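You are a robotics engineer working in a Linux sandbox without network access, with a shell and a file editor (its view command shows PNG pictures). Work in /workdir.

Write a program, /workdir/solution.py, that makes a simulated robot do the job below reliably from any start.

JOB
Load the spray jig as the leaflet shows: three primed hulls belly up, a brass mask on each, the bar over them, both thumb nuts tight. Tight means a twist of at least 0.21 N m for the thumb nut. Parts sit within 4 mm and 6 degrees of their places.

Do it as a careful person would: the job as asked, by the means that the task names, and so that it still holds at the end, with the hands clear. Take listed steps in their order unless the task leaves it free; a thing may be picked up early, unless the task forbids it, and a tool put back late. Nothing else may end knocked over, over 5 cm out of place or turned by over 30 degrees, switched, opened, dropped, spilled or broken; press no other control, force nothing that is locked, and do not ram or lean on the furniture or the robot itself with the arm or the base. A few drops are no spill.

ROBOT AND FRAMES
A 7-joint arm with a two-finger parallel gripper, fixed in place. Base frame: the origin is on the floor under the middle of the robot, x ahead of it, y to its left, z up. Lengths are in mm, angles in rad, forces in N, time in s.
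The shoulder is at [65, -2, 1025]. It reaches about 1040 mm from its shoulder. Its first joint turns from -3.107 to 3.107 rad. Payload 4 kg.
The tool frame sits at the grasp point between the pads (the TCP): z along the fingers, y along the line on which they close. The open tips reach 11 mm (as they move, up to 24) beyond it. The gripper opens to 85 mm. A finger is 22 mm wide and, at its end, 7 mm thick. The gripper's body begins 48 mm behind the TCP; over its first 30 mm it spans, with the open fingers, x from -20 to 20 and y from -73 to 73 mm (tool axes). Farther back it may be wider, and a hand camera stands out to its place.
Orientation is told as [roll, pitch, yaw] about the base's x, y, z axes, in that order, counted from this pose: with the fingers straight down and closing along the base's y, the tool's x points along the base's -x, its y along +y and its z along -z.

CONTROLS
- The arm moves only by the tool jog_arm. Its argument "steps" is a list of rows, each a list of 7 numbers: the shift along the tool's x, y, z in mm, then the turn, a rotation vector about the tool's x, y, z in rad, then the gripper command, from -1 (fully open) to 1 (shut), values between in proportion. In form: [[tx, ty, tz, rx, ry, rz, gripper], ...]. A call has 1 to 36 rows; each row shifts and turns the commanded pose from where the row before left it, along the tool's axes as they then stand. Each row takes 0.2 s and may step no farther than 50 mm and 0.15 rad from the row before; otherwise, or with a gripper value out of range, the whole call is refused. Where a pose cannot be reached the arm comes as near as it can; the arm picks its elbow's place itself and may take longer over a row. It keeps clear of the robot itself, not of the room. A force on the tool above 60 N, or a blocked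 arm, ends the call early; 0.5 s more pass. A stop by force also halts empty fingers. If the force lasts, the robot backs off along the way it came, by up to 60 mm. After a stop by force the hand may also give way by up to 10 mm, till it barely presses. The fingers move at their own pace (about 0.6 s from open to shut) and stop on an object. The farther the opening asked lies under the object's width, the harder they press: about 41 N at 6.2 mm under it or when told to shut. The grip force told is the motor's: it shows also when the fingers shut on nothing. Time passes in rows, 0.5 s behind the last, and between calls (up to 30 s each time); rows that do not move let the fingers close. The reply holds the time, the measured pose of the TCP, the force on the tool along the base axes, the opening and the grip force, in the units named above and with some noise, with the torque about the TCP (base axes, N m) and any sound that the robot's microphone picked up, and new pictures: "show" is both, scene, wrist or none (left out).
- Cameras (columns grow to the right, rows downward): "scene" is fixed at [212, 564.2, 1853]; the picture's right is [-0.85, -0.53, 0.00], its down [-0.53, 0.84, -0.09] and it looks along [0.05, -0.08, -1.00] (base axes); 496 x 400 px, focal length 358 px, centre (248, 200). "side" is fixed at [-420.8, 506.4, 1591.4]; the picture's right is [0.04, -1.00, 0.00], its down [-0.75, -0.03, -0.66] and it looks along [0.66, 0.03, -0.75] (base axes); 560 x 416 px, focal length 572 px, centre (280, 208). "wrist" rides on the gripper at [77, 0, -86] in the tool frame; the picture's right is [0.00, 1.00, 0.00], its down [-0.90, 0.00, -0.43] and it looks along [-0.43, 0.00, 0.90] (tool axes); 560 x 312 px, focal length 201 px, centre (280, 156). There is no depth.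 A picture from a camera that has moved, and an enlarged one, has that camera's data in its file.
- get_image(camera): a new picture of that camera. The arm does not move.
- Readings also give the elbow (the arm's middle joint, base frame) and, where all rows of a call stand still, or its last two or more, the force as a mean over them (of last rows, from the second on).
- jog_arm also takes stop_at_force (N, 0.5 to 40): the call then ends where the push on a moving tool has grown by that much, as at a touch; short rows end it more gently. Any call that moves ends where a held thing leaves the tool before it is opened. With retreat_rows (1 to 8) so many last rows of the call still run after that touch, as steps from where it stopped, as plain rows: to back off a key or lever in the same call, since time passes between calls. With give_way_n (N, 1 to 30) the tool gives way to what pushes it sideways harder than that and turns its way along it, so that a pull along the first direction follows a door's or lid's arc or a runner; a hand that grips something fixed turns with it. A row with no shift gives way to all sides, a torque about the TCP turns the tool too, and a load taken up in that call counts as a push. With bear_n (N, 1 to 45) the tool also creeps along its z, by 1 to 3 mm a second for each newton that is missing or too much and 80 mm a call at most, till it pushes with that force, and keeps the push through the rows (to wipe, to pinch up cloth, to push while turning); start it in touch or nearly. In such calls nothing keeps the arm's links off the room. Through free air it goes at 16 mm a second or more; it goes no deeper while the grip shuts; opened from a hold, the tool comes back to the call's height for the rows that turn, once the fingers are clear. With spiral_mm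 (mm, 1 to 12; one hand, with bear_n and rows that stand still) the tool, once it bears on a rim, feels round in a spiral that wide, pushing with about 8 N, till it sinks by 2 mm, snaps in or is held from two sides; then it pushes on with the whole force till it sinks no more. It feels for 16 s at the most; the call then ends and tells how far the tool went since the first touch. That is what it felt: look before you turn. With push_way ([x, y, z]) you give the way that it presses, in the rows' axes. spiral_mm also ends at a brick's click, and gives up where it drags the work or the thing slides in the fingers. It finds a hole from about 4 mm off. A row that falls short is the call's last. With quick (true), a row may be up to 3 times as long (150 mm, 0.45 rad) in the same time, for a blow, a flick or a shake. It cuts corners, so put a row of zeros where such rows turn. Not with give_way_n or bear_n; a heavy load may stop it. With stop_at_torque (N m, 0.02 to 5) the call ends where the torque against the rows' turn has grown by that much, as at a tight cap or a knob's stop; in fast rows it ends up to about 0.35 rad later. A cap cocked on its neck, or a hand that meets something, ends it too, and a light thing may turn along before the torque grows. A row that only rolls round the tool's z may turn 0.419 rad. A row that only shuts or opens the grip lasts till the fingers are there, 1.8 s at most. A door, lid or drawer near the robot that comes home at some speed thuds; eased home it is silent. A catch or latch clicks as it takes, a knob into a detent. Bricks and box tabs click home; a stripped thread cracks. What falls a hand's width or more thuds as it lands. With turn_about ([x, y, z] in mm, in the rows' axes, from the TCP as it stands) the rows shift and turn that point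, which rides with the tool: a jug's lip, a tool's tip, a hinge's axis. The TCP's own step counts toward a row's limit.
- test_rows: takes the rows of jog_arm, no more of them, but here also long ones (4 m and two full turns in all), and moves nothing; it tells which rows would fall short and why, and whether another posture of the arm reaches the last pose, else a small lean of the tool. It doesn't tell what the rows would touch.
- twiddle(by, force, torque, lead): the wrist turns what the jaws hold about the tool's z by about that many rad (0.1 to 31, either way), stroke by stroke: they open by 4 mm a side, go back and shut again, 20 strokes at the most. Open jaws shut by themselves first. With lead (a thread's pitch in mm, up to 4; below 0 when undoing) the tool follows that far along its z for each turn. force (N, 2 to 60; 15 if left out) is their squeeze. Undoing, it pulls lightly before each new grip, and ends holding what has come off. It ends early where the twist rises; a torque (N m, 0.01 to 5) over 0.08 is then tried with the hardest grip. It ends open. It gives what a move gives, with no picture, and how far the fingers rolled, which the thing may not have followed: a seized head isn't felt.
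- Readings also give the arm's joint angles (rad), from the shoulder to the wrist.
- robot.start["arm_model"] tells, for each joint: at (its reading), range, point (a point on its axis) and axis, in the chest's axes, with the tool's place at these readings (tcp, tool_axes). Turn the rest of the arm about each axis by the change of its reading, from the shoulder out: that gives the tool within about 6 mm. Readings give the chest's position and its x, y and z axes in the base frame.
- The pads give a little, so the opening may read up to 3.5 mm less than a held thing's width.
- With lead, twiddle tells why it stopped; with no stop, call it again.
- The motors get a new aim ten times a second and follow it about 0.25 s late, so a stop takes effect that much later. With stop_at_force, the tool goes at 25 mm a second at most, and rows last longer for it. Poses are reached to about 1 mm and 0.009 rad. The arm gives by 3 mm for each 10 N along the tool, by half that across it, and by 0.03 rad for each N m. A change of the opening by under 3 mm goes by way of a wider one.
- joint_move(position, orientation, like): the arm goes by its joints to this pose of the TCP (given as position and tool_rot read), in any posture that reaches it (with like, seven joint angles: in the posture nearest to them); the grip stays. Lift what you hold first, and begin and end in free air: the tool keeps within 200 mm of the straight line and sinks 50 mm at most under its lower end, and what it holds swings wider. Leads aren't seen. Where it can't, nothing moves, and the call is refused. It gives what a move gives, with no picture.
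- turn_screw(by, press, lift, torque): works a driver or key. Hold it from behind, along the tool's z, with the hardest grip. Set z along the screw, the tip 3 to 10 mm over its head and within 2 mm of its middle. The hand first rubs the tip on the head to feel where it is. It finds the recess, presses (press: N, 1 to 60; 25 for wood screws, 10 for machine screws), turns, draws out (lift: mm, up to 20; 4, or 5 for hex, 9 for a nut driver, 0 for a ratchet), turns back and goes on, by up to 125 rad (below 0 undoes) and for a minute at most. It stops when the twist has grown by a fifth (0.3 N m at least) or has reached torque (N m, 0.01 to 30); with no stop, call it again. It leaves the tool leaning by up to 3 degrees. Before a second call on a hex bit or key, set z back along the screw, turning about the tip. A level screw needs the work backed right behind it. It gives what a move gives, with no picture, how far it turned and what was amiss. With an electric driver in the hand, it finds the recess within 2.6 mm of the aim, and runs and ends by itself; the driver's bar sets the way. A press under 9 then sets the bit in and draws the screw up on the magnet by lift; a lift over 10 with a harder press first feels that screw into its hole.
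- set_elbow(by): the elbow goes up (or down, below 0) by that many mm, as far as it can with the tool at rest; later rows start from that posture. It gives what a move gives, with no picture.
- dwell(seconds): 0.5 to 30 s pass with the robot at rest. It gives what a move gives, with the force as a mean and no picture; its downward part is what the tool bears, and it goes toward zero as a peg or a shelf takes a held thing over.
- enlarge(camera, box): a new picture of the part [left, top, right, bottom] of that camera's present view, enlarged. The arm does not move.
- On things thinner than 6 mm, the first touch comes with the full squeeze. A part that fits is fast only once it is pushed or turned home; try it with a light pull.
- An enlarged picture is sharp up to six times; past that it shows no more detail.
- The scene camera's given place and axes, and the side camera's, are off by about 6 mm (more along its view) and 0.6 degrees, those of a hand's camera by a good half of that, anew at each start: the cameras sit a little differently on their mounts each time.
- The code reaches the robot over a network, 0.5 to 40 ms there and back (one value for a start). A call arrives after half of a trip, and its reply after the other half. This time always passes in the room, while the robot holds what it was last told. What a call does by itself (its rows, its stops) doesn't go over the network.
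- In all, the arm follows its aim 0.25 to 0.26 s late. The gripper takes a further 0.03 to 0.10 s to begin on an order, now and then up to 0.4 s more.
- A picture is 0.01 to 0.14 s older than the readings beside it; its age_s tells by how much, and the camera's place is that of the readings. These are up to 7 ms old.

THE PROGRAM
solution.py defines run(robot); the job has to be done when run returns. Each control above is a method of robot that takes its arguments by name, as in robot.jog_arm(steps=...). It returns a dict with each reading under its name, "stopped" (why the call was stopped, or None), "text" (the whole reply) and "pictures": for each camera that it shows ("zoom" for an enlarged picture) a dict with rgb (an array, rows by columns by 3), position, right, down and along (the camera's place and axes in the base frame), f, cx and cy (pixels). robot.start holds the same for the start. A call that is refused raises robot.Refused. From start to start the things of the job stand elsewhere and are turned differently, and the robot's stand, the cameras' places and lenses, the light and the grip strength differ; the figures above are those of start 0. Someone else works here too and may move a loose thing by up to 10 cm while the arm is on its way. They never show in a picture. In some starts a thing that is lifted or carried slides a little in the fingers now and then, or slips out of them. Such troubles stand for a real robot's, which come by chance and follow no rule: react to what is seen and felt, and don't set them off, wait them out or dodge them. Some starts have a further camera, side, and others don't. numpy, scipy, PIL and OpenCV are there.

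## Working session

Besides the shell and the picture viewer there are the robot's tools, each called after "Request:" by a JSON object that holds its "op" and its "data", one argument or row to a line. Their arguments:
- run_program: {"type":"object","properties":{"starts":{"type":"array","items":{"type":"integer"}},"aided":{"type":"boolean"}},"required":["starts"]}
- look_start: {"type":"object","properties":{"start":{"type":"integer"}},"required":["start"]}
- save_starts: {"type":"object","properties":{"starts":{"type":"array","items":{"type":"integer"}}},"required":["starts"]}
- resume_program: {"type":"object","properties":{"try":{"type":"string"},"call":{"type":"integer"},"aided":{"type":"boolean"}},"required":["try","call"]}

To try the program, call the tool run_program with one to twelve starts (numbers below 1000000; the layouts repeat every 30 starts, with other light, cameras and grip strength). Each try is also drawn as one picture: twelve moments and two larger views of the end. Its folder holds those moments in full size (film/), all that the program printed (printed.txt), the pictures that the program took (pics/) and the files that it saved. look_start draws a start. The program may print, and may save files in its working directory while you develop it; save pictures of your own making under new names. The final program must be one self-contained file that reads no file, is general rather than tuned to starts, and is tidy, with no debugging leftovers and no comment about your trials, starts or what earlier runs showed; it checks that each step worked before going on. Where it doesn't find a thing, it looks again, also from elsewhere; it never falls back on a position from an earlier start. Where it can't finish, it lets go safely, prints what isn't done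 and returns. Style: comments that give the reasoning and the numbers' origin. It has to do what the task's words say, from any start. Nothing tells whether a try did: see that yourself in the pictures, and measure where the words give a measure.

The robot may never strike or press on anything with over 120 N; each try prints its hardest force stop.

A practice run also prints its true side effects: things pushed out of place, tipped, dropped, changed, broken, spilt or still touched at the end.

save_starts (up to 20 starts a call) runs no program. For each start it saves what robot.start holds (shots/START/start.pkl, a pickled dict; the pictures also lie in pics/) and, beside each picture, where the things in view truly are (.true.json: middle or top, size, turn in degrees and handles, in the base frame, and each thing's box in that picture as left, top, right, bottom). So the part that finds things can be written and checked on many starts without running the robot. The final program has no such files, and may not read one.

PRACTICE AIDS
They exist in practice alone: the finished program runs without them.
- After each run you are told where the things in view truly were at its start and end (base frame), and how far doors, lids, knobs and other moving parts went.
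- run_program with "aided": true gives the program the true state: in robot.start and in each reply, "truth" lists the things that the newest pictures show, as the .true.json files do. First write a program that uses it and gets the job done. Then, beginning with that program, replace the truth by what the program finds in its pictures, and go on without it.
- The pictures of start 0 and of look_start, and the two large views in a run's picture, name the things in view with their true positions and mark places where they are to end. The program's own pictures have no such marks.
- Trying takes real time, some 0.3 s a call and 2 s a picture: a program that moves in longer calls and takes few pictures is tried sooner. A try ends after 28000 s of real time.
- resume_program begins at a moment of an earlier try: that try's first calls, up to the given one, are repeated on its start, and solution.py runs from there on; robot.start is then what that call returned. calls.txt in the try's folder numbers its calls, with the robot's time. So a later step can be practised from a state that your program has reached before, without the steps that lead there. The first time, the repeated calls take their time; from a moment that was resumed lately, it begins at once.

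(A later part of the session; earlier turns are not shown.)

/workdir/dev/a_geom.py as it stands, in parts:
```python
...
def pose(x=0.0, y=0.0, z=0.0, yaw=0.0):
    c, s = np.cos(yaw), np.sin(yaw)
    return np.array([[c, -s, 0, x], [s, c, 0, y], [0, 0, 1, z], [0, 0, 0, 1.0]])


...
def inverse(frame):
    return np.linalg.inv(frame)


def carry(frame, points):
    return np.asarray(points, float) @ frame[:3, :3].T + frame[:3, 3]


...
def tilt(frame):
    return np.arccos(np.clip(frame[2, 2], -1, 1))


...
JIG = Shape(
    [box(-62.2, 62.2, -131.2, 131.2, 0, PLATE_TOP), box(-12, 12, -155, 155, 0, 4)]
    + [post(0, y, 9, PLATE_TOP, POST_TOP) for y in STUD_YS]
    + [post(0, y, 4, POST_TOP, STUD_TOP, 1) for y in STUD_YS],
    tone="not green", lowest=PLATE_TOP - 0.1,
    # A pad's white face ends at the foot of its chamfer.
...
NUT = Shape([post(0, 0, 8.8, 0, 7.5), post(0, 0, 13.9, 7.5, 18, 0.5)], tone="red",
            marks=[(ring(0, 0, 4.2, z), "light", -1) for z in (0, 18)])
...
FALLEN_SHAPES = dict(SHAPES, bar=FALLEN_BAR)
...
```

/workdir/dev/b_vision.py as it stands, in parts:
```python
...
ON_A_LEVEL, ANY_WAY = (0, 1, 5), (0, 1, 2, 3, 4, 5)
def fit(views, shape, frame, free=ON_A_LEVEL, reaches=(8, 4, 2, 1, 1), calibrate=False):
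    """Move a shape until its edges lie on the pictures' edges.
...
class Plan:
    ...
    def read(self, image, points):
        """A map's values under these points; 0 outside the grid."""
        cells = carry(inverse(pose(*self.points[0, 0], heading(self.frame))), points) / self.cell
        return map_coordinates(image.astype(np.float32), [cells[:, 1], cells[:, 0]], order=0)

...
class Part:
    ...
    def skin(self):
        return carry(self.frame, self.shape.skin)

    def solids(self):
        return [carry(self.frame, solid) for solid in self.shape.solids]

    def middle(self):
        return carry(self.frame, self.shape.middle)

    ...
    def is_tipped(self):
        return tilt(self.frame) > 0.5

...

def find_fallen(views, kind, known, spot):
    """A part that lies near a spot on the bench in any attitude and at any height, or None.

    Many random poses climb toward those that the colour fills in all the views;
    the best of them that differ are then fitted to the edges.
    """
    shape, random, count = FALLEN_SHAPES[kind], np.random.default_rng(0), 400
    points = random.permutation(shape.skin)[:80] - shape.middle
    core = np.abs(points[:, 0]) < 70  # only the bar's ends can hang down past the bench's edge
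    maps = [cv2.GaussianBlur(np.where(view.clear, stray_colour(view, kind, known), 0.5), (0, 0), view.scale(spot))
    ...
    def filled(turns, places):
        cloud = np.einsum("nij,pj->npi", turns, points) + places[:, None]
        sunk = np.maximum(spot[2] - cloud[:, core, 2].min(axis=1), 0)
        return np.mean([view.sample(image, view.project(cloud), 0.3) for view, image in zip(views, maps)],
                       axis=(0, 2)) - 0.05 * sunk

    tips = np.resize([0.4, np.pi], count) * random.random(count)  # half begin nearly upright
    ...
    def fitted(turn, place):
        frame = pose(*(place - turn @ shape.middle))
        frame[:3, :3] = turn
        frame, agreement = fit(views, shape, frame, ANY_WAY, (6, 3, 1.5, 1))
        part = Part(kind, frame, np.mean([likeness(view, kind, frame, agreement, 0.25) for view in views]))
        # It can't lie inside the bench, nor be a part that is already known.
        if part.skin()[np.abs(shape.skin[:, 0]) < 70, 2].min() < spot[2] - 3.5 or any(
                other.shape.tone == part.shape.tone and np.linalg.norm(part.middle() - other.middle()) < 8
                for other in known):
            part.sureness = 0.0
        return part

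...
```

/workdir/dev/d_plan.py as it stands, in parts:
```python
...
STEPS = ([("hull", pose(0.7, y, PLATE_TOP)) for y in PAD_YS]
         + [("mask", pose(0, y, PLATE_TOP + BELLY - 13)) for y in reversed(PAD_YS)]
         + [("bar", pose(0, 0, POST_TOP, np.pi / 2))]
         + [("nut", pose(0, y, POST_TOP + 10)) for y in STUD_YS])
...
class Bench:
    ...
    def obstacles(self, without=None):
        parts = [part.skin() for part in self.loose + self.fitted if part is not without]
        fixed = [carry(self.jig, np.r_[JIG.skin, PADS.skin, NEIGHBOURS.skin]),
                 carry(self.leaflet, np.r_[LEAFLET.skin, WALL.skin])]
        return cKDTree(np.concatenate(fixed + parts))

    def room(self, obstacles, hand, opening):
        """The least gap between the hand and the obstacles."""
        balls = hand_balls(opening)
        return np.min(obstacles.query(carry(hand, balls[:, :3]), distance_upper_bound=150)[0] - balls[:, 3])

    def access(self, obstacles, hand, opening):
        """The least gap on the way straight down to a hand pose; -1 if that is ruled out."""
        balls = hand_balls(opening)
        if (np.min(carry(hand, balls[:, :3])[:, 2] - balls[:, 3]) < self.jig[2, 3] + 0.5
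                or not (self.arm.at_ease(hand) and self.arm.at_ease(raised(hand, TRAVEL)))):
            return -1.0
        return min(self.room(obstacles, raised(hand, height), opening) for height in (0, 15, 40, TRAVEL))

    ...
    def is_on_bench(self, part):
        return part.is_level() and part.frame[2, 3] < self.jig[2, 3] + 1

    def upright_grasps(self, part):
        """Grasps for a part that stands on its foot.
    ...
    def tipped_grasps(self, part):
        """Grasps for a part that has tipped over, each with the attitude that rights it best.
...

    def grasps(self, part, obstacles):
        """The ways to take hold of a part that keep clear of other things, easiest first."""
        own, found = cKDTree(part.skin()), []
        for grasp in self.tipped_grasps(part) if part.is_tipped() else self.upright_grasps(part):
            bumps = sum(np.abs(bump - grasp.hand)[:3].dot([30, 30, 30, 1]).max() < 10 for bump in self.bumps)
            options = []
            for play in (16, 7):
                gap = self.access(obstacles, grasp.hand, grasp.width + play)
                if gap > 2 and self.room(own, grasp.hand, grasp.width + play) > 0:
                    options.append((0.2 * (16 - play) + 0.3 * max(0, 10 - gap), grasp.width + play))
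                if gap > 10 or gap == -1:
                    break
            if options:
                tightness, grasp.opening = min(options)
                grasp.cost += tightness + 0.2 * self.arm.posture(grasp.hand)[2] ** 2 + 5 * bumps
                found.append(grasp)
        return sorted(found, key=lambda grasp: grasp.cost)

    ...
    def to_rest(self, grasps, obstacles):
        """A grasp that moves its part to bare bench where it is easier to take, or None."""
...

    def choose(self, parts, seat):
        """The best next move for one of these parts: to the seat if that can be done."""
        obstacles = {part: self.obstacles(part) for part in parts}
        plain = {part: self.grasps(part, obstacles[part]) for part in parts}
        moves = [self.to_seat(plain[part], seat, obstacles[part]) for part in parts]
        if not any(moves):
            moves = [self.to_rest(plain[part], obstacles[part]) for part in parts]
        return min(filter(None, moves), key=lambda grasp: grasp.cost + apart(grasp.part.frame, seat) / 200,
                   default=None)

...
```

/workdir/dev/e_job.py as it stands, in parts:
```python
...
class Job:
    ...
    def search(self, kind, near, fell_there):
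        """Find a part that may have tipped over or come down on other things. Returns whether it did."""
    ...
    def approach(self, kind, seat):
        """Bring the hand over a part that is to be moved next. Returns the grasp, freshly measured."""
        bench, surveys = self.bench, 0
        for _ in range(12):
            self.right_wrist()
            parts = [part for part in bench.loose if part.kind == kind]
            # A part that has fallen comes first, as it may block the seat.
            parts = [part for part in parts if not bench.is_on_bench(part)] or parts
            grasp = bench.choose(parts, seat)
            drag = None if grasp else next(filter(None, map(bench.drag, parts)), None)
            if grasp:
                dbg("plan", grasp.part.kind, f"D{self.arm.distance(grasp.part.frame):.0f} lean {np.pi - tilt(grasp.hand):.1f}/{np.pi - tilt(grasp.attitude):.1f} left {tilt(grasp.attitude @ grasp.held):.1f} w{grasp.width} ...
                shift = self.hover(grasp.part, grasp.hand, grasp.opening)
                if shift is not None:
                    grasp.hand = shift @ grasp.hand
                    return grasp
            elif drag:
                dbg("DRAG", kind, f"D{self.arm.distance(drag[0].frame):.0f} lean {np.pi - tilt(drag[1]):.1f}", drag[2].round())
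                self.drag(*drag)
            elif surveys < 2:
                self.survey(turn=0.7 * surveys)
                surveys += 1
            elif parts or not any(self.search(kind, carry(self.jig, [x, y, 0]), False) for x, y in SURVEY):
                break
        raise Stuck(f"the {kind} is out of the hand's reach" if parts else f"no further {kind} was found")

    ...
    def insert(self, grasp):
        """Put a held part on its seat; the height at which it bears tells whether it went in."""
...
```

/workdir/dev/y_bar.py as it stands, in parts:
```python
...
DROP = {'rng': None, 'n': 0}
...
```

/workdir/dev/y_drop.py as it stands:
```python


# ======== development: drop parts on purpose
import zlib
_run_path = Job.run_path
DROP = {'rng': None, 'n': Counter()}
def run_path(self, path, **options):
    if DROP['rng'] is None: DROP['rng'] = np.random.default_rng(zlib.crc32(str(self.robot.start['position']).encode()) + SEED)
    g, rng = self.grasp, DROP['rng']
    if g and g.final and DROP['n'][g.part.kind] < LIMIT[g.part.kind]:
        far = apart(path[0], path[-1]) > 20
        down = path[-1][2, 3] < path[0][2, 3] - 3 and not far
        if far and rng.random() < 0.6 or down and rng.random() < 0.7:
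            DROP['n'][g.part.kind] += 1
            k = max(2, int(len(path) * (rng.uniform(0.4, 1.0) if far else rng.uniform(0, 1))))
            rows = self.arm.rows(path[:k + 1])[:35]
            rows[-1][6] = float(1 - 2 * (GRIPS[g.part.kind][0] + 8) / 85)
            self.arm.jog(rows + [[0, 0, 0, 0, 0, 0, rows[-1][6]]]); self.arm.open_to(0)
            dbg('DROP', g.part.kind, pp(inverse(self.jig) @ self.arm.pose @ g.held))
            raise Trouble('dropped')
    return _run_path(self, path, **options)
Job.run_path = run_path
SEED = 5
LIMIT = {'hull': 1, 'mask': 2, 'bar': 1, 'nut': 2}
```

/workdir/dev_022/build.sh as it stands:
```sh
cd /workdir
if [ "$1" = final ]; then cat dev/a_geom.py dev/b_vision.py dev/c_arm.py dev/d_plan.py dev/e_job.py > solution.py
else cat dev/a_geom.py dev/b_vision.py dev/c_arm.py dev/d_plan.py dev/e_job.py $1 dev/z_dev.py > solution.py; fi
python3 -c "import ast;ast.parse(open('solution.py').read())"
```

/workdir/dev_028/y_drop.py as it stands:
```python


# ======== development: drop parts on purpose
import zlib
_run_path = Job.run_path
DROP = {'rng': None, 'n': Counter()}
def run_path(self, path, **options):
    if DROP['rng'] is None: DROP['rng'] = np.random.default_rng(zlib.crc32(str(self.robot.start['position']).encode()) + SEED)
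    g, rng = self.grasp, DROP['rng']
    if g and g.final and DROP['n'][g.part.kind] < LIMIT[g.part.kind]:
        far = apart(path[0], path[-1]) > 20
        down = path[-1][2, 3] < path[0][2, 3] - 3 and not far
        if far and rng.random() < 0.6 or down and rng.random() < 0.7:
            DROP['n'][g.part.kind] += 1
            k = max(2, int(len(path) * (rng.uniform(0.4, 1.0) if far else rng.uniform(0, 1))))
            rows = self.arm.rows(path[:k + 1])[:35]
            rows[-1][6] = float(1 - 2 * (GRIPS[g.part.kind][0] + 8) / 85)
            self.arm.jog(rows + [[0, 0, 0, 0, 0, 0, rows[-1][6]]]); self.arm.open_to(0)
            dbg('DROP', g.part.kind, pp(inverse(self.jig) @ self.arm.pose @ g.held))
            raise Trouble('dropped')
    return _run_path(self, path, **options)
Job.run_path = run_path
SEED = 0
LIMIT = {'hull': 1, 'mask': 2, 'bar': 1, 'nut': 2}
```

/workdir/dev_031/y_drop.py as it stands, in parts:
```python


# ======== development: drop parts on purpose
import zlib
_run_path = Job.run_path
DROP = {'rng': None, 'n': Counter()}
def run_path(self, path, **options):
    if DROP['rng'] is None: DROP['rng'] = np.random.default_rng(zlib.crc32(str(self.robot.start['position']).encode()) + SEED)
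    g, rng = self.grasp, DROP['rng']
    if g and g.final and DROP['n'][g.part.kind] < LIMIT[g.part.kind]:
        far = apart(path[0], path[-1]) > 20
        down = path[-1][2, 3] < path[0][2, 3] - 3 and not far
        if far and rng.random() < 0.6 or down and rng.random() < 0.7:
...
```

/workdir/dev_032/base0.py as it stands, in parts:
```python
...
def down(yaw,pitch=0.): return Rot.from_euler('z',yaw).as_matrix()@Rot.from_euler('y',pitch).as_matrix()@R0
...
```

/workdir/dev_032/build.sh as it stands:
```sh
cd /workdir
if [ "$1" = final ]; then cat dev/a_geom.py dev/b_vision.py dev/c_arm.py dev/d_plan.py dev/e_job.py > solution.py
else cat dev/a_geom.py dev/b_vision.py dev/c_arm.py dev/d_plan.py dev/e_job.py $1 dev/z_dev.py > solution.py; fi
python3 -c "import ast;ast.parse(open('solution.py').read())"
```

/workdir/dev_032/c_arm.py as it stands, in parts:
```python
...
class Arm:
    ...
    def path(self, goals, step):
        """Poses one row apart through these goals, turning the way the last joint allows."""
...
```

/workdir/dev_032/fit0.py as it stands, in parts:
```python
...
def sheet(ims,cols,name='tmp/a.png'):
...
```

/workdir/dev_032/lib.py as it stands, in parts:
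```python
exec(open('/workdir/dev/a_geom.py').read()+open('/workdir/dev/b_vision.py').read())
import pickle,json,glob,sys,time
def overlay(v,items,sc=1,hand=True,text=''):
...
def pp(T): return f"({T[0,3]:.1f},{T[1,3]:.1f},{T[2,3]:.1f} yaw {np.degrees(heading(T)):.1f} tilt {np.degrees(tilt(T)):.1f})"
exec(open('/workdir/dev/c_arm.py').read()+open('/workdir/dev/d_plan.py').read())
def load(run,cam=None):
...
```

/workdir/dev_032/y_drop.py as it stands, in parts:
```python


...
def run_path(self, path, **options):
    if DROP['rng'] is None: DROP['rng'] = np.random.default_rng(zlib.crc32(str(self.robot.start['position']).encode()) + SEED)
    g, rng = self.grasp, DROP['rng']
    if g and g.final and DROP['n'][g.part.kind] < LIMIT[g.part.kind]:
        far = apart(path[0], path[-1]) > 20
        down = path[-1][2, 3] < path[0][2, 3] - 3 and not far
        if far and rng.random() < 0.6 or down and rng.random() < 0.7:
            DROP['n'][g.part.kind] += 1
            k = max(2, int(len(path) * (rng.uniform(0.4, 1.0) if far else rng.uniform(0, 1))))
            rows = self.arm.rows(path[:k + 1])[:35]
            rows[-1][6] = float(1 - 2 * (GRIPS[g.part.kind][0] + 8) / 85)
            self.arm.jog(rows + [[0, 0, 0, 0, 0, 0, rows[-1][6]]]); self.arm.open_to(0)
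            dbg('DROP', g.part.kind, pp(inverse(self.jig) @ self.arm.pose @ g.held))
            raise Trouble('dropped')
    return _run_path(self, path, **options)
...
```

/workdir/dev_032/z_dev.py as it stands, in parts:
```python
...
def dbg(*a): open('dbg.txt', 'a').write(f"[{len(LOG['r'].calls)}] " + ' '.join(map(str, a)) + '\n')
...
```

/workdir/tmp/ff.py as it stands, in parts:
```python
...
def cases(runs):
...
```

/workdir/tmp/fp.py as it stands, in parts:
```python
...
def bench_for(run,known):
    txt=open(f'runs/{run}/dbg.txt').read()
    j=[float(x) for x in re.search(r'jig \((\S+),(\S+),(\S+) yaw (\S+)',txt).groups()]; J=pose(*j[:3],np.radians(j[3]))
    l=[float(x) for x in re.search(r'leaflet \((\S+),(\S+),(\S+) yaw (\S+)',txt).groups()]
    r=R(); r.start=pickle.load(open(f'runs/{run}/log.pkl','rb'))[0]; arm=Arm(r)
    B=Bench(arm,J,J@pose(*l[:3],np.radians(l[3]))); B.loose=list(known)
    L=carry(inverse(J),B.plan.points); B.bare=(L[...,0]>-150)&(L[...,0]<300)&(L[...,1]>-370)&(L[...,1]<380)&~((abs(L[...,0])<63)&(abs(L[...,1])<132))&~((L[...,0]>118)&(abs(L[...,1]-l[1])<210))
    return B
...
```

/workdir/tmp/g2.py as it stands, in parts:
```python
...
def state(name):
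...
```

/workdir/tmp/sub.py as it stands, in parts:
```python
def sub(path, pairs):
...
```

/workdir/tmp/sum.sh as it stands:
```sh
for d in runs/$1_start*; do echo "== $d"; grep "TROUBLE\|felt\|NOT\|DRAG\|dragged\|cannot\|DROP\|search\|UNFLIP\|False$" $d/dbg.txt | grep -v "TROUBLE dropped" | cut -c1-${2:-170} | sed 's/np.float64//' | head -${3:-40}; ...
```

```bash
cd /workdir; sed -e "s/DROP\['n'\]\[g.part.kind\]/DROP['n'][len(self.bench.fitted)]/g" -e "s/rng.uniform(0.4, 1.0)/rng.uniform(0.65, 1.05)/" -e "s/^SEED = .*/SEED = 11/" -e "s/^LIMIT = .*/LIMIT = {'hull': 2, 'mask': 2, 'bar': 1, 'nut': 1}/" -e "s/far and rng.random() < 0.6 or down and rng.random() < 0.7/far and rng.random() < 0.8 or down/" dev/y_drop.py > dev/y_many.py; sh dev/build.sh dev/y_many.py; tail -5 dev/y_many.py
```

```text
            raise Trouble('dropped')
    return _run_path(self, path, **options)
Job.run_path = run_path
SEED = 11
LIMIT = {'hull': 2, 'mask': 2, 'bar': 1, 'nut': 1}
```

```bash
cd /workdir; cat tmp/p0.txt tmp/p1.txt
```

```text
ok ok 178 034302 386 s0.84 e0.9 t87/90 18s
187 034304 439 s0.83 e1.6 t85/90 17s
209 034314 306 s0.83 e0.4 t87/90 22s
ok ok ok ok ok ok ok 251 035325 457 s0.83 e0.3 t14/15 27s
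253 035325 489 s0.86 e0.5 t14/15 28s
ok 257 035326 360 s0.88 e1.9 t65/61 22s
ok ok ok ok ok ok ok ok ok ok ok 186 034304 407 s0.80 e0.7 t53/50 20s
202 034310 487 s0.74 e0.7 t33/34 17s
212 034314 467 s0.84 e1.0 t85/90 22s
ok ok ok ok ok ok ok 252 035325 477 s0.84 e0.4 t14/15 32s
ok ok 258 035326 392 s0.85 e1.3 t90/90 22s
260 035326 457 s0.81 e0.7 t12/13 21s
ok ok ok ok ok ok 278 035329 384 s0.90 e0.5 t90/90 23s
```

Request:
{"op": "run_program", "data": {
  "starts": [317,331,334,337,340,343,346,349],
  "aided": true
}}

```text
start 317: the program ran to its end; ended at 2759 s after 1283 calls; force stops 0; side effects: none; picture: runs/036_start317/film.png
truly, at the start (base frame, mm): primed hull middle [229.0, 455.0, 749.0], turned 117.0 degrees; brass belly mask middle [549.0, 166.0, 761.0], turned 52.0 degrees; primed hull middle [151.0, 624.0, 749.0], turned 88.0 degrees; brass belly mask middle [497.0, 286.0, 761.0], turned 22.0 degrees; primed hull middle [289.0, 705.0, 749.0], turned 103.0 degrees; brass belly mask middle [695.0, 273.0, 761.0], turned 87.0 degrees; clamp bar middle [351.0, 292.0, 745.0], turned -48.0 degrees; thumb nut middle [283.0, 536.0, 749.0], turned -90.0 degrees; thumb nut middle [598.0, 112.0, 749.0], turned -154.0 degrees; spray jig leaflet middle [561.0, 540.0, 873.0], turned -50.0 degrees
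truly, at the end (base frame, mm): primed hull middle [425.0, 397.0, 761.0], turned 45.0 degrees; brass belly mask middle [424.0, 396.0, 774.0], turned 45.0 degrees; primed hull middle [472.0, 350.0, 761.0], turned 45.0 degrees; brass belly mask middle [378.0, 443.0, 774.0], turned -135.0 degrees; primed hull middle [378.0, 443.0, 761.0], turned 45.0 degrees; brass belly mask middle [471.0, 349.0, 774.0], turned -135.0 degrees; clamp bar middle [424.0, 395.0, 778.0], turned -45.0 degrees; thumb nut middle [342.0, 478.0, 792.0], turned -49.0 degrees; thumb nut middle [506.0, 314.0, 792.0], turned 14.0 degrees; spray jig leaflet middle [561.0, 540.0, 873.0], turned -50.0 degrees
The jig is loaded and both nuts are tight.
cpu 607

start 331: the program ran to its end; ended at 2677 s after 1303 calls; force stops 0; side effects: none; picture: runs/036_start331/film.png
truly, at the start (base frame, mm): primed hull middle [797.0, 468.0, 749.0], turned -98.0 degrees; brass belly mask middle [543.0, -114.0, 761.0], turned 64.0 degrees; primed hull middle [547.0, 512.0, 749.0], turned 71.0 degrees; brass belly mask middle [638.0, -137.0, 761.0], turned -92.0 degrees; primed hull middle [617.0, 384.0, 749.0], turned -70.0 degrees; brass belly mask middle [752.0, -152.0, 761.0], turned -161.0 degrees; clamp bar middle [508.0, 126.0, 745.0], turned -91.0 degrees; thumb nut middle [535.0, 294.0, 749.0], turned -172.0 degrees; thumb nut middle [711.0, 67.0, 749.0], turned -21.0 degrees; spray jig leaflet middle [842.0, 146.0, 873.0], turned -90.0 degrees
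truly, at the end (base frame, mm): primed hull middle [631.0, 196.0, 761.0], turned 0.0 degrees; brass belly mask middle [631.0, 196.0, 774.0], turned -1.0 degrees; primed hull middle [631.0, 131.0, 761.0], turned 0.0 degrees; brass belly mask middle [630.0, 131.0, 774.0], turned 0.0 degrees; primed hull middle [630.0, 65.0, 761.0], turned 0.0 degrees; brass belly mask middle [630.0, 65.0, 774.0], turned 0.0 degrees; clamp bar middle [631.0, 131.0, 778.0], turned -90.0 degrees; thumb nut middle [630.0, 14.0, 792.0], turned 105.0 degrees; thumb nut middle [630.0, 246.0, 792.0], turned 175.0 degrees; spray jig leaflet middle [842.0, 146.0, 873.0], turned -90.0 degrees
The jig is loaded and both nuts are tight.
cpu 623

start 334: the program ran to its end; ended at 2730 s after 1315 calls; force stops 0; side effects: none; picture: runs/036_start334/film.png
truly, at the start (base frame, mm): primed hull middle [1.0, 637.0, 749.0], turned 134.0 degrees; brass belly mask middle [429.0, 188.0, 761.0], turned -23.0 degrees; primed hull middle [178.0, 629.0, 749.0], turned 119.0 degrees; brass belly mask middle [588.0, 269.0, 761.0], turned -40.0 degrees; primed hull middle [185.0, 811.0, 749.0], turned -24.0 degrees; brass belly mask middle [643.0, 354.0, 761.0], turned -13.0 degrees; clamp bar middle [203.0, 400.0, 745.0], turned -55.0 degrees; thumb nut middle [104.0, 569.0, 749.0], turned 96.0 degrees; thumb nut middle [510.0, 227.0, 749.0], turned 63.0 degrees
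truly, at the end (base frame, mm): primed hull middle [319.0, 432.0, 761.0], turned 45.0 degrees; brass belly mask middle [272.0, 478.0, 774.0], turned 45.0 degrees; primed hull middle [366.0, 386.0, 761.0], turned 45.0 degrees; brass belly mask middle [318.0, 431.0, 774.0], turned -135.0 degrees; primed hull middle [271.0, 478.0, 761.0], turned 45.0 degrees; brass belly mask middle [365.0, 385.0, 774.0], turned 45.0 degrees; clamp bar middle [318.0, 431.0, 778.0], turned 135.0 degrees; thumb nut middle [236.0, 513.0, 792.0], turned -68.0 degrees; thumb nut middle [400.0, 349.0, 792.0], turned 109.0 degrees; spray jig leaflet middle [454.0, 585.0, 873.0], turned -48.0 degrees
The jig is loaded and both nuts are tight.
cpu 601

start 337: the program ran to its end; ended at 2434 s after 1192 calls; force stops 0; side effects: none; picture: runs/036_start337/film.png
truly, at the start (base frame, mm): primed hull middle [139.0, 588.0, 749.0], turned 138.0 degrees; brass belly mask middle [611.0, 283.0, 761.0], turned 69.0 degrees; primed hull middle [173.0, 683.0, 749.0], turned 137.0 degrees; brass belly mask middle [519.0, 360.0, 761.0], turned 53.0 degrees; primed hull middle [320.0, 820.0, 749.0], turned 17.0 degrees; brass belly mask middle [328.0, 450.0, 761.0], turned 131.0 degrees; clamp bar middle [325.0, 377.0, 745.0], turned -44.0 degrees; thumb nut middle [457.0, 549.0, 749.0], turned 38.0 degrees; thumb nut middle [652.0, 378.0, 749.0], turned -137.0 degrees; folded green t-shirt middle [657.0, -105.0, 792.0], turned -45.0 degrees; folded orange t-shirt middle [666.0, -104.0, 771.0], turned -44.0 degrees
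truly, at the end (base frame, mm): primed hull middle [435.0, 456.0, 761.0], turned 45.0 degrees; brass belly mask middle [436.0, 455.0, 774.0], turned -135.0 degrees; primed hull middle [389.0, 502.0, 761.0], turned 45.0 degrees; brass belly mask middle [389.0, 502.0, 774.0], turned -135.0 degrees; primed hull middle [343.0, 550.0, 761.0], turned 45.0 degrees; brass belly mask middle [342.0, 549.0, 774.0], turned 45.0 degrees; clamp bar middle [388.0, 502.0, 778.0], turned -45.0 degrees; thumb nut middle [307.0, 584.0, 792.0], turned -131.0 degrees; thumb nut middle [471.0, 420.0, 792.0], turned -178.0 degrees; spray jig leaflet middle [540.0, 653.0, 873.0], turned -45.0 degrees
The jig is loaded and both nuts are tight.
cpu 586

start 340: the program ran to its end; ended at 521 s after 271 calls; force stops 0; side effects: none; picture: runs/036_start340/film.png
truly, at the start (base frame, mm): primed hull middle [71.0, 638.0, 749.0], turned 82.0 degrees; brass belly mask middle [501.0, 162.0, 761.0], turned -55.0 degrees; primed hull middle [146.0, 507.0, 749.0], turned -30.0 degrees; brass belly mask middle [631.0, 147.0, 761.0], turned -120.0 degrees; primed hull middle [256.0, 762.0, 749.0], turned 62.0 degrees; brass belly mask middle [524.0, 237.0, 761.0], turned 145.0 degrees; clamp bar middle [273.0, 304.0, 745.0], turned -48.0 degrees; thumb nut middle [341.0, 525.0, 749.0], turned -92.0 degrees; thumb nut middle [418.0, 216.0, 749.0], turned -135.0 degrees
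truly, at the end (base frame, mm): primed hull middle [401.0, 350.0, 761.0], turned 45.0 degrees; brass belly mask middle [501.0, 162.0, 761.0], turned -55.0 degrees; primed hull middle [361.0, 379.0, 764.0], turned 37.0 degrees; brass belly mask middle [631.0, 147.0, 761.0], turned -120.0 degrees; primed hull middle [256.0, 762.0, 749.0], turned 62.0 degrees; brass belly mask middle [524.0, 237.0, 761.0], turned 145.0 degrees; clamp bar middle [273.0, 304.0, 745.0], turned -48.0 degrees; thumb nut middle [341.0, 525.0, 749.0], turned -92.0 degrees; thumb nut middle [418.0, 216.0, 749.0], turned -135.0 degrees; spray jig leaflet middle [516.0, 541.0, 873.0], turned -45.0 degrees
Not done: the hull is out of the hand's reach. Still to fit: {'hull': 2, 'mask': 3, 'bar': 1, 'nut': 2}.
cpu 117

start 343: the program ran to its end; ended at 2492 s after 1292 calls; force stops 0; side effects: sj knob1 on the floor; picture: runs/036_start343/film.png
truly, at the start (base frame, mm): primed hull middle [109.0, 571.0, 749.0], turned 8.0 degrees; brass belly mask middle [743.0, 180.0, 761.0], turned -164.0 degrees; primed hull middle [281.0, 596.0, 749.0], turned -44.0 degrees; brass belly mask middle [605.0, 150.0, 761.0], turned -11.0 degrees; primed hull middle [353.0, 749.0, 749.0], turned 110.0 degrees; brass belly mask middle [611.0, 262.0, 761.0], turned -36.0 degrees; clamp bar middle [356.0, 296.0, 745.0], turned -64.0 degrees; thumb nut middle [205.0, 451.0, 749.0], turned 119.0 degrees; thumb nut middle [551.0, 242.0, 749.0], turned -176.0 degrees; side slide middle [33.0, 681.0, 750.0], turned -40.0 degrees
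truly, at the end (base frame, mm): primed hull middle [472.0, 350.0, 761.0], turned 45.0 degrees; brass belly mask middle [472.0, 349.0, 774.0], turned -135.0 degrees; primed hull middle [424.0, 396.0, 761.0], turned 45.0 degrees; brass belly mask middle [424.0, 396.0, 774.0], turned -136.0 degrees; primed hull middle [378.0, 443.0, 761.0], turned 45.0 degrees; brass belly mask middle [377.0, 442.0, 774.0], turned 45.0 degrees; clamp bar middle [425.0, 396.0, 778.0], turned -45.0 degrees; thumb nut middle [-1274.0, -215.0, 14.0], turned -153.0 degrees; thumb nut middle [506.0, 314.0, 792.0], turned -64.0 degrees; spray jig leaflet middle [576.0, 547.0, 873.0], turned -45.0 degrees
Not done: no further nut was found. Still to fit: {'nut': 1}.
cpu 587

start 346: the program ran to its end; ended at 2868 s after 1317 calls; force stops 0; side effects: none; picture: runs/036_start346/film.png
truly, at the start (base frame, mm): primed hull middle [80.0, 592.0, 749.0], turned -10.0 degrees; brass belly mask middle [484.0, 149.0, 761.0], turned 119.0 degrees; primed hull middle [193.0, 501.0, 749.0], turned 1.0 degrees; brass belly mask middle [590.0, 143.0, 761.0], turned -39.0 degrees; primed hull middle [199.0, 687.0, 749.0], turned 99.0 degrees; brass belly mask middle [717.0, 247.0, 761.0], turned -119.0 degrees; clamp bar middle [317.0, 330.0, 745.0], turned -48.0 degrees; thumb nut middle [307.0, 642.0, 749.0], turned 59.0 degrees; thumb nut middle [581.0, 278.0, 749.0], turned 147.0 degrees; spray jig leaflet middle [595.0, 487.0, 873.0], turned -44.0 degrees; side slide middle [33.0, 681.0, 750.0], turned -40.0 degrees
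truly, at the end (base frame, mm): primed hull middle [378.0, 443.0, 761.0], turned 45.0 degrees; brass belly mask middle [378.0, 443.0, 774.0], turned -135.0 degrees; primed hull middle [472.0, 350.0, 761.0], turned 45.0 degrees; brass belly mask middle [425.0, 396.0, 774.0], turned 45.0 degrees; primed hull middle [424.0, 396.0, 761.0], turned 45.0 degrees; brass belly mask middle [471.0, 349.0, 774.0], turned 45.0 degrees; clamp bar middle [425.0, 396.0, 778.0], turned 135.0 degrees; thumb nut middle [342.0, 478.0, 792.0], turned 9.0 degrees; thumb nut middle [506.0, 314.0, 792.0], turned 58.0 degrees; spray jig leaflet middle [596.0, 489.0, 873.0], turned -44.0 degrees
The jig is loaded and both nuts are tight.
cpu 599

start 349: the program ran to its end; ended at 182 s after 73 calls; force stops 0; side effects: none; picture: runs/036_start349/film.png
truly, at the start (base frame, mm): primed hull middle [119.0, 645.0, 749.0], turned -158.0 degrees; brass belly mask middle [544.0, 415.0, 761.0], turned -60.0 degrees; primed hull middle [237.0, 716.0, 749.0], turned 151.0 degrees; brass belly mask middle [504.0, 265.0, 761.0], turned 72.0 degrees; primed hull middle [294.0, 854.0, 749.0], turned 6.0 degrees; brass belly mask middle [657.0, 375.0, 761.0], turned 62.0 degrees; clamp bar middle [251.0, 499.0, 745.0], turned -51.0 degrees; thumb nut middle [348.0, 338.0, 749.0], turned -170.0 degrees; thumb nut middle [453.0, 356.0, 749.0], turned -15.0 degrees; folded green t-shirt middle [622.0, -69.0, 792.0], turned -45.0 degrees
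truly, at the end (base frame, mm): primed hull middle [387.0, 492.0, 765.0], turned 41.0 degrees; brass belly mask middle [544.0, 415.0, 761.0], turned -60.0 degrees; primed hull middle [237.0, 716.0, 749.0], turned 151.0 degrees; brass belly mask middle [504.0, 265.0, 761.0], turned 72.0 degrees; primed hull middle [294.0, 854.0, 749.0], turned 6.0 degrees; brass belly mask middle [657.0, 375.0, 761.0], turned 62.0 degrees; clamp bar middle [251.0, 499.0, 745.0], turned -51.0 degrees; thumb nut middle [348.0, 338.0, 749.0], turned -170.0 degrees; thumb nut middle [453.0, 356.0, 749.0], turned -15.0 degrees; spray jig leaflet middle [543.0, 654.0, 873.0], turned -46.0 degrees
Not done: the hull is out of the hand's reach. Still to fit: {'hull': 3, 'mask': 3, 'bar': 1, 'nut': 2}.
cpu 76
```

```bash
cd /workdir; f(){ sed -E 's/np.float64//' | cut -c1-160; }; for s in 317 331 334 337 340 343 346 349; do echo $s drops $(grep -c "DROP" runs/036_start$s/dbg.txt) $(grep TROUBLE runs/036_start$s/dbg.txt | grep -v dropped | cut -d' ' -f3-7 | sort | uniq -c | tr '\n' ';' | tr -s ' '); done; for s in 340 349; do echo $s; tail -9 runs/036_start$s/dbg.txt | grep -v stock | f; done; grep -A3 "DROP nut" runs/036_start343/dbg.txt | tail -4 | f; (python3 tmp/replay.py 036_start340 271 & python3 tmp/replay.py 036_start349 73; wait)
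```

```text
317 drops 15 1 stopped in row 9: the;
331 drops 15 1 stopped in row 11: the; 2 stopped in row 8: the; 1 the fingers shut to 0;
334 drops 15 1 the fingers met something beside;
337 drops 15
340 drops 3 1 stopped in row 11: the; 1 the fingers met something beside; 1 the hull does not go;
343 drops 15 1 the fingers met something beside;
346 drops 15 1 the arm fell short 84.6; 1 the fingers shut to 0; 1 the fingers shut to 8;
349 drops 1
340
[226] measure hull 0/0 0.99 1.27
[231] held (0.3 0.7 0.0 | -0 0 3) 0.87 (0.8 0.8 1.5 | -0 -3 0) 0.94 true (-0.3 0.1 0.0 yaw -0 tilt 0) w 41.0
[235] DROP hull (-12.2,43.5,73.3 yaw -14.9 tilt 0.2)
[235] TROUBLE dropped 0.0 (-12.7,42.8,98.5 yaw -15.0 tilt 179.8)
[253] search hull 3 [ 43. -40.   0.] ('(-6.4,-19.1,33.1 yaw -7.7 tilt 172.5)', (0.75), '(-1.2 -0.1 0.1 yaw -0 tilt 172)')
349
[28] measure hull 1/0 1.0 1.18
[33] held (-0.7 0.6 0.0 | -0 -0 -1) 0.98 (-0.3 0.7 1.0 | -0 -2 -2) 0.95 true (-1.2 0.1 -0.1 yaw -0 tilt 0) w 40.8
[37] DROP hull (-5.4,-52.0,74.8 yaw 7.6 tilt 0.2)
[37] TROUBLE dropped 0.0 (7.2,-50.9,100.9 yaw 7.7 tilt 179.8)
[55] search hull 3 [1. 0. 0.] ('(-8.7,-59.0,11.0 yaw 176.4 tilt 27.3)', (0.61), '(-0.7 3.3 5.0 yaw -0 tilt 8)')
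[1208] DROP nut (-15.5,126.6,73.2 yaw -75.7 tilt 0.2)
[1208] TROUBLE dropped 0.1 (-15.2,126.9,101.9 yaw 128.8 tilt 179.6)
[1226] search nut 3 [0. 0. 0.] None
[1230] stock 
Not done: the hull is out of the hand's reach. Still to fit: {'hull': 3, 'mask': 3, 'bar': 1, 'nut': 2}.
Not done: the hull is out of the hand's reach. Still to fit: {'hull': 2, 'mask': 3, 'bar': 1, 'nut': 2}.
```

```bash
cd /workdir; cat > tmp/g5.py <<'E'
import sys; sys.path.insert(0,'tmp')
from ff import *
ims=[]
for run in sys.argv[1:]:
    *_,(run,n,kind,spot,known,views,tr)=cases([run])
    p=find_fallen(views,kind,known,spot)
    ims+=[overlay(v,[(FALLEN_SHAPES[kind],p.frame)] if p else [],1,False,f'{run} {n}') for v in views]
sheet(ims,3)
E
python3 tmp/g5.py 036_start340 036_start349 &
cat > tmp/g6.py <<'E'
import sys; sys.path.insert(0,'tmp')
from g2 import *
for name in ('036_start340_271','036_start349_73'):
    b=state(name); print([(q.kind,pp(inverse(b.jig)@q.frame)) for q in b.loose if q.kind=='hull'])
    p=[q for q in b.loose if not b.is_on_bench(q)][0]; ob=b.obstacles(p); own=cKDTree(p.skin())
    gs=b.grasps(p,ob); print(len(gs), b.to_rest(gs,ob))
    al=[(max(b.access(ob,g.hand,g.width+pl) for pl in (16,7)),b.room(own,g.hand,g.width+7),g) for g in (b.tipped_grasps(p) if p.is_tipped() else b.upright_grasps(p))]
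    for a,r,g in sorted([x for x in al if x[0]!=-1 and x[1]>0],key=lambda x:-x[0])[:5]: print(round(a,1),round(r,1),g.width,pp(inverse(b.jig)@g.hand))
E
python3 tmp/g6.py; wait
```

```text
[('hull', '(192.2,329.5,0.0 yaw 16.3 tilt 0.0)'), ('hull', '(-6.4,-19.1,33.1 yaw -7.7 tilt 172.5)')]
0 None
-0.1 3.6 40.7 (-46.6,-15.6,47.1 yaw -9.2 tilt 166.3)
-0.1 3.6 40.7 (-44.5,-15.9,47.4 yaw -8.5 tilt 170.6)
-0.3 3.6 40.7 (-42.3,-16.2,47.5 yaw -7.7 tilt 172.5)
-0.7 3.6 40.7 (-45.9,-15.3,44.2 yaw -9.2 tilt 166.3)
-1.1 3.6 40.7 (-45.3,-15.0,41.3 yaw -9.2 tilt 166.3)
[('hull', '(181.9,268.3,0.0 yaw 141.0 tilt 0.0)'), ('hull', '(-8.7,-59.0,11.0 yaw 176.4 tilt 27.3)'), ('hull', '(43.8,209.2,0.0 yaw 106.4 tilt 0.0)')]
0 None
0.0 3.6 40.7 (-5.2,-41.7,45.0 yaw 10.6 tilt 139.8)
0.0 3.6 40.7 (-3.6,-41.8,45.0 yaw 7.5 tilt 143.7)
-0.2 3.6 40.7 (-2.0,-42.0,44.9 yaw 4.5 tilt 147.1)
-0.2 3.6 40.7 (-6.7,-41.7,44.7 yaw 14.1 tilt 135.6)
-0.4 3.6 40.7 (6.7,-42.8,44.7 yaw 171.1 tilt 151.3)
```

View /workdir/tmp/a.png

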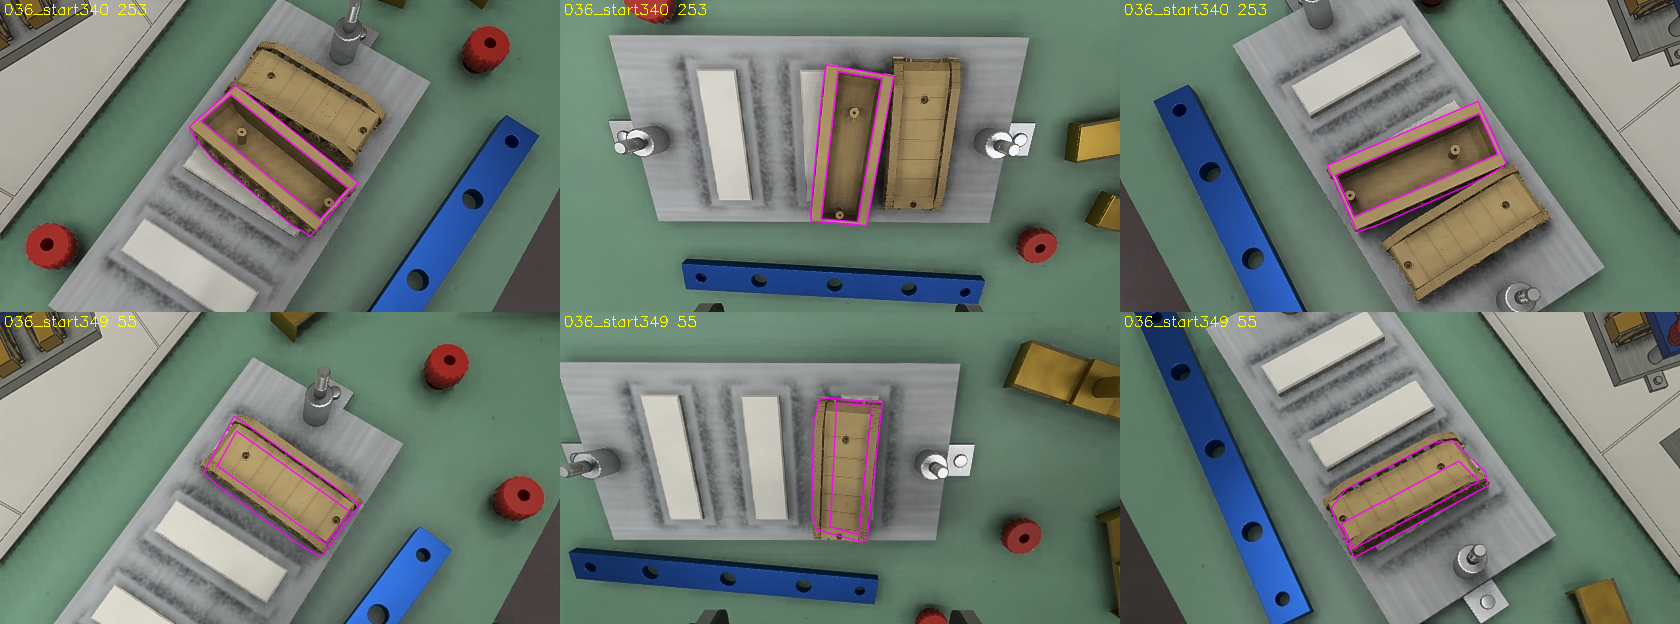

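```bash
cd /workdir; python3 - <<'E'
import sys; sys.path.insert(0,'tmp')
from sub import sub
sub('dev/b_vision.py',[
("""def find_fallen(views, kind, known, spot):
""","""def sunk(points, jig):
    \"\"\"How deep each point lies inside the bench or the jig's plate.\"\"\"
    local = carry(inverse(jig), points)
    in_plate = (JIG.solids[0].max(axis=0) - np.abs(local)).min(axis=-1)
    return np.maximum(np.maximum(in_plate, -local[..., 2]), 0)


def find_fallen(views, kind, known, spot, jig):
"""),
("""        sunk = np.maximum(spot[2] - cloud[:, core, 2].min(axis=1), 0)
""",""),
("""                       axis=(0, 2)) - 0.05 * sunk
""","""                       axis=(0, 2)) - 0.05 * sunk(cloud[:, core], jig).max(axis=1)
"""),
("""        # It can't lie inside the bench, nor be a part that is already known.
        if part.skin()[np.abs(shape.skin[:, 0]) < 70, 2].min() < spot[2] - 3.5 or any(
""","""        # It can't lie inside what bears it, nor be a part that is already known.
        if sunk(part.skin()[np.abs(shape.skin[:, 0]) < 70], jig).max() > 3.5 or any(
"""),
])
sub('dev/d_plan.py',[
('''to a hand pose; -1 if that is ruled out."""''','''to a hand pose; minus infinity if that is ruled out."""'''),
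("""            return -1.0
""","""            return -np.inf
"""),
("""    def grasps(self, part, obstacles):
        \"\"\"The ways to take hold of a part that keep clear of other things, easiest first.\"\"\"
        own, found = cKDTree(part.skin()), []
""","""    def grasps(self, part, obstacles, brushing=False):
        \"\"\"The ways to take hold of a part that keep clear of other things, easiest first.

        With `brushing`, the fingers open less and may graze their neighbours on the way down.
        \"\"\"
        own, found = cKDTree(part.skin()), []
        plays, least_gap = ((7, 4), -1.5) if brushing else ((16, 7), 2.0)
"""),
("""            for play in (16, 7):
""","""            for play in plays:
"""),
("""                if gap > 2 and self.room""","""                if gap > least_gap and self.room"""),
("""                if gap > 10 or gap == -1:
""","""                if gap > 10 or gap == -np.inf:
"""),
("""    def choose(self, parts, seat):
""","""    def choose(self, parts, seat, brushing=False):
"""),
("""self.grasps(part, obstacles[part]) for part in parts}""","""self.grasps(part, obstacles[part], brushing) for part in parts}"""),
])
sub('dev/e_job.py',[
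("find_fallen(views, kind, known, spot)","find_fallen(views, kind, known, spot, self.jig)"),
("""map(bench.drag, parts)), None)
""","""map(bench.drag, parts)), None)
            if surveys == 2 and not (grasp or drag):  # a last resort; the fingers stop at a light touch
                grasp = bench.choose(parts, seat, brushing=True)
"""),
])
E
cat > tmp/g6.py <<'E'
import sys; sys.path.insert(0,'tmp')
from g2 import *
for name in ('036_start340_271','036_start349_73'):
    b=state(name); p=[q for q in b.loose if not b.is_on_bench(q)][0]
    g=b.choose([p],b.jig@STEPS[1][1],True); print(g and (pp(inverse(b.jig)@g.hand),g.opening,b.access(b.obstacles(p),g.hand,g.opening),pp(inverse(b.jig)@g.place)))
E
python3 tmp/g6.py
rm tmp/cases.pkl; cat > tmp/fall.py <<'E'
import sys; sys.path.insert(0,'tmp')
from ff import *
import re
def jig_of(run):
    m=re.search(r'jig \(([-\d.]+),([-\d.]+),([-\d.]+) yaw ([-\d.]+)',open(f'runs/{run}/dbg.txt').read()); x,y,z,a=map(float,m.groups()); return pose(x,y,z,np.radians(a))
for run in sys.argv[1:]:
  jig=jig_of(run); log=open(f'runs/{run}/dbg.txt').read(); ok=0
  for run,n,kind,spot,known,views,tr in cases([run]):
    ts=[t for t in tr or [] if t['name'].endswith(kind)]
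    if not ts or kind=='bar': continue
    l=carry(inverse(jig),spot)
    if abs(l[0])>110 or abs(l[1])>170: continue
    p=find_fallen(views,kind,known,spot,jig)
    old=re.search(rf'\[{n}\] search.*?(None|tilt [\d.]+\).*)',log).group(1).replace('np.float64','')
    if p is None: print(run,n,kind,'NONE | old',old,flush=True); continue
    t=min(ts,key=lambda t:np.linalg.norm(np.array(t['centre'])-p.middle()))
    e=np.linalg.norm(np.array(t['centre'])-p.middle()); tl=np.degrees(tilt(p.frame))
    if e>3 or abs(tl-t['tilt'])>8: print(run,n,kind,f"s{p.sureness:.2f} e{e:.1f} t{tl:.0f}/{t['tilt']} | old",old,flush=True)
    else: ok+=1
  print(run,'ok',ok,flush=True)
E
python3 tmp/fall.py 036_start349 036_start340 036_start317 036_start331 036_start334 > tmp/p0.txt 2>&1 & python3 tmp/fall.py 036_start337 036_start343 036_start346 035_start317 > tmp/p1.txt 2>&1; wait; cat tmp/p0.txt tmp/p1.txt
```

```text
('(-45.3,-15.0,41.3 yaw -9.2 tilt 166.3)', 47.7, np.float64(-1.0530572428998126), '(-62.5,208.1,47.5 yaw 106.9 tilt 111.5)')
('(11.5,-46.2,38.8 yaw -1.0 tilt 151.7)', 44.7, np.float64(-1.2182319537867499), '(-80.1,240.0,0.0 yaw 173.2 tilt 0.0)')
Still running in the background as job /tmp/bash_jobs.1000/70577a67f50a (pid 9690).
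```

```bash
cd /workdir; cat tmp/p0.txt tmp/p1.txt
```

```text
036_start349 ok 1
036_start340 ok 3
036_start317 ok 13
036_start331 ok 14
036_start334 1214 nut s0.73 e6.1 t169/0 | old tilt 4.0)', (0.93), '(-0.0 -0.4 0.3 yaw -147 tilt 0)')
036_start334 ok 12
036_start337 ok 13
036_start343 1226 nut NONE | old None
036_start343 ok 13
036_start346 ok 12
035_start317 ok 1
```

```bash
cd /workdir; grep "^\[1214\]" runs/036_start334/dbg.txt | cut -c1-170; cat > tmp/g7.py <<'E'
import sys; sys.path.insert(0,'tmp'); sys.argv=sys.argv[:1]
from fall import *
jig=jig_of('036_start334')
for run,n,kind,spot,known,views,tr in cases(['036_start334']):
    if n!=1214: continue
    p=find_fallen(views,kind,known,spot,jig); print(pp(inverse(jig)@p.frame),p.sureness)
    t=min([t for t in tr if 'nut' in t['name']],key=lambda t:np.linalg.norm(np.array(t['centre'])-p.middle()))
    T=pose(*t['centre'])@pose(z=-9); f,ag=fit(views,NUT,T,ANY_WAY,(6,3,1.5,1)); print(pp(inverse(jig)@f),ag,sunk(carry(f,NUT.skin),jig).max())
    sheet([overlay(v,[(NUT,p.frame)],1,False) for v in views],3)
E
python3 tmp/g7.py
```

```text
[1214] search nut 3 [4. 3. 0.] ('(-0.8,115.9,50.7 yaw 164.3 tilt 4.0)', np.float64(0.93), '(-0.0 -0.4 0.3 yaw -147 tilt 0)')
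[1214] plan nut D542 lean 0.0/0.0 left 0.0 w27.8 cost 0.0 True
(-1.3,113.8,74.8 yaw -177.7 tilt 168.7) 0.7292576419213974
(-0.8,115.9,50.7 yaw -44.5 tilt 3.8) 0.9137254901960784 0.0
```

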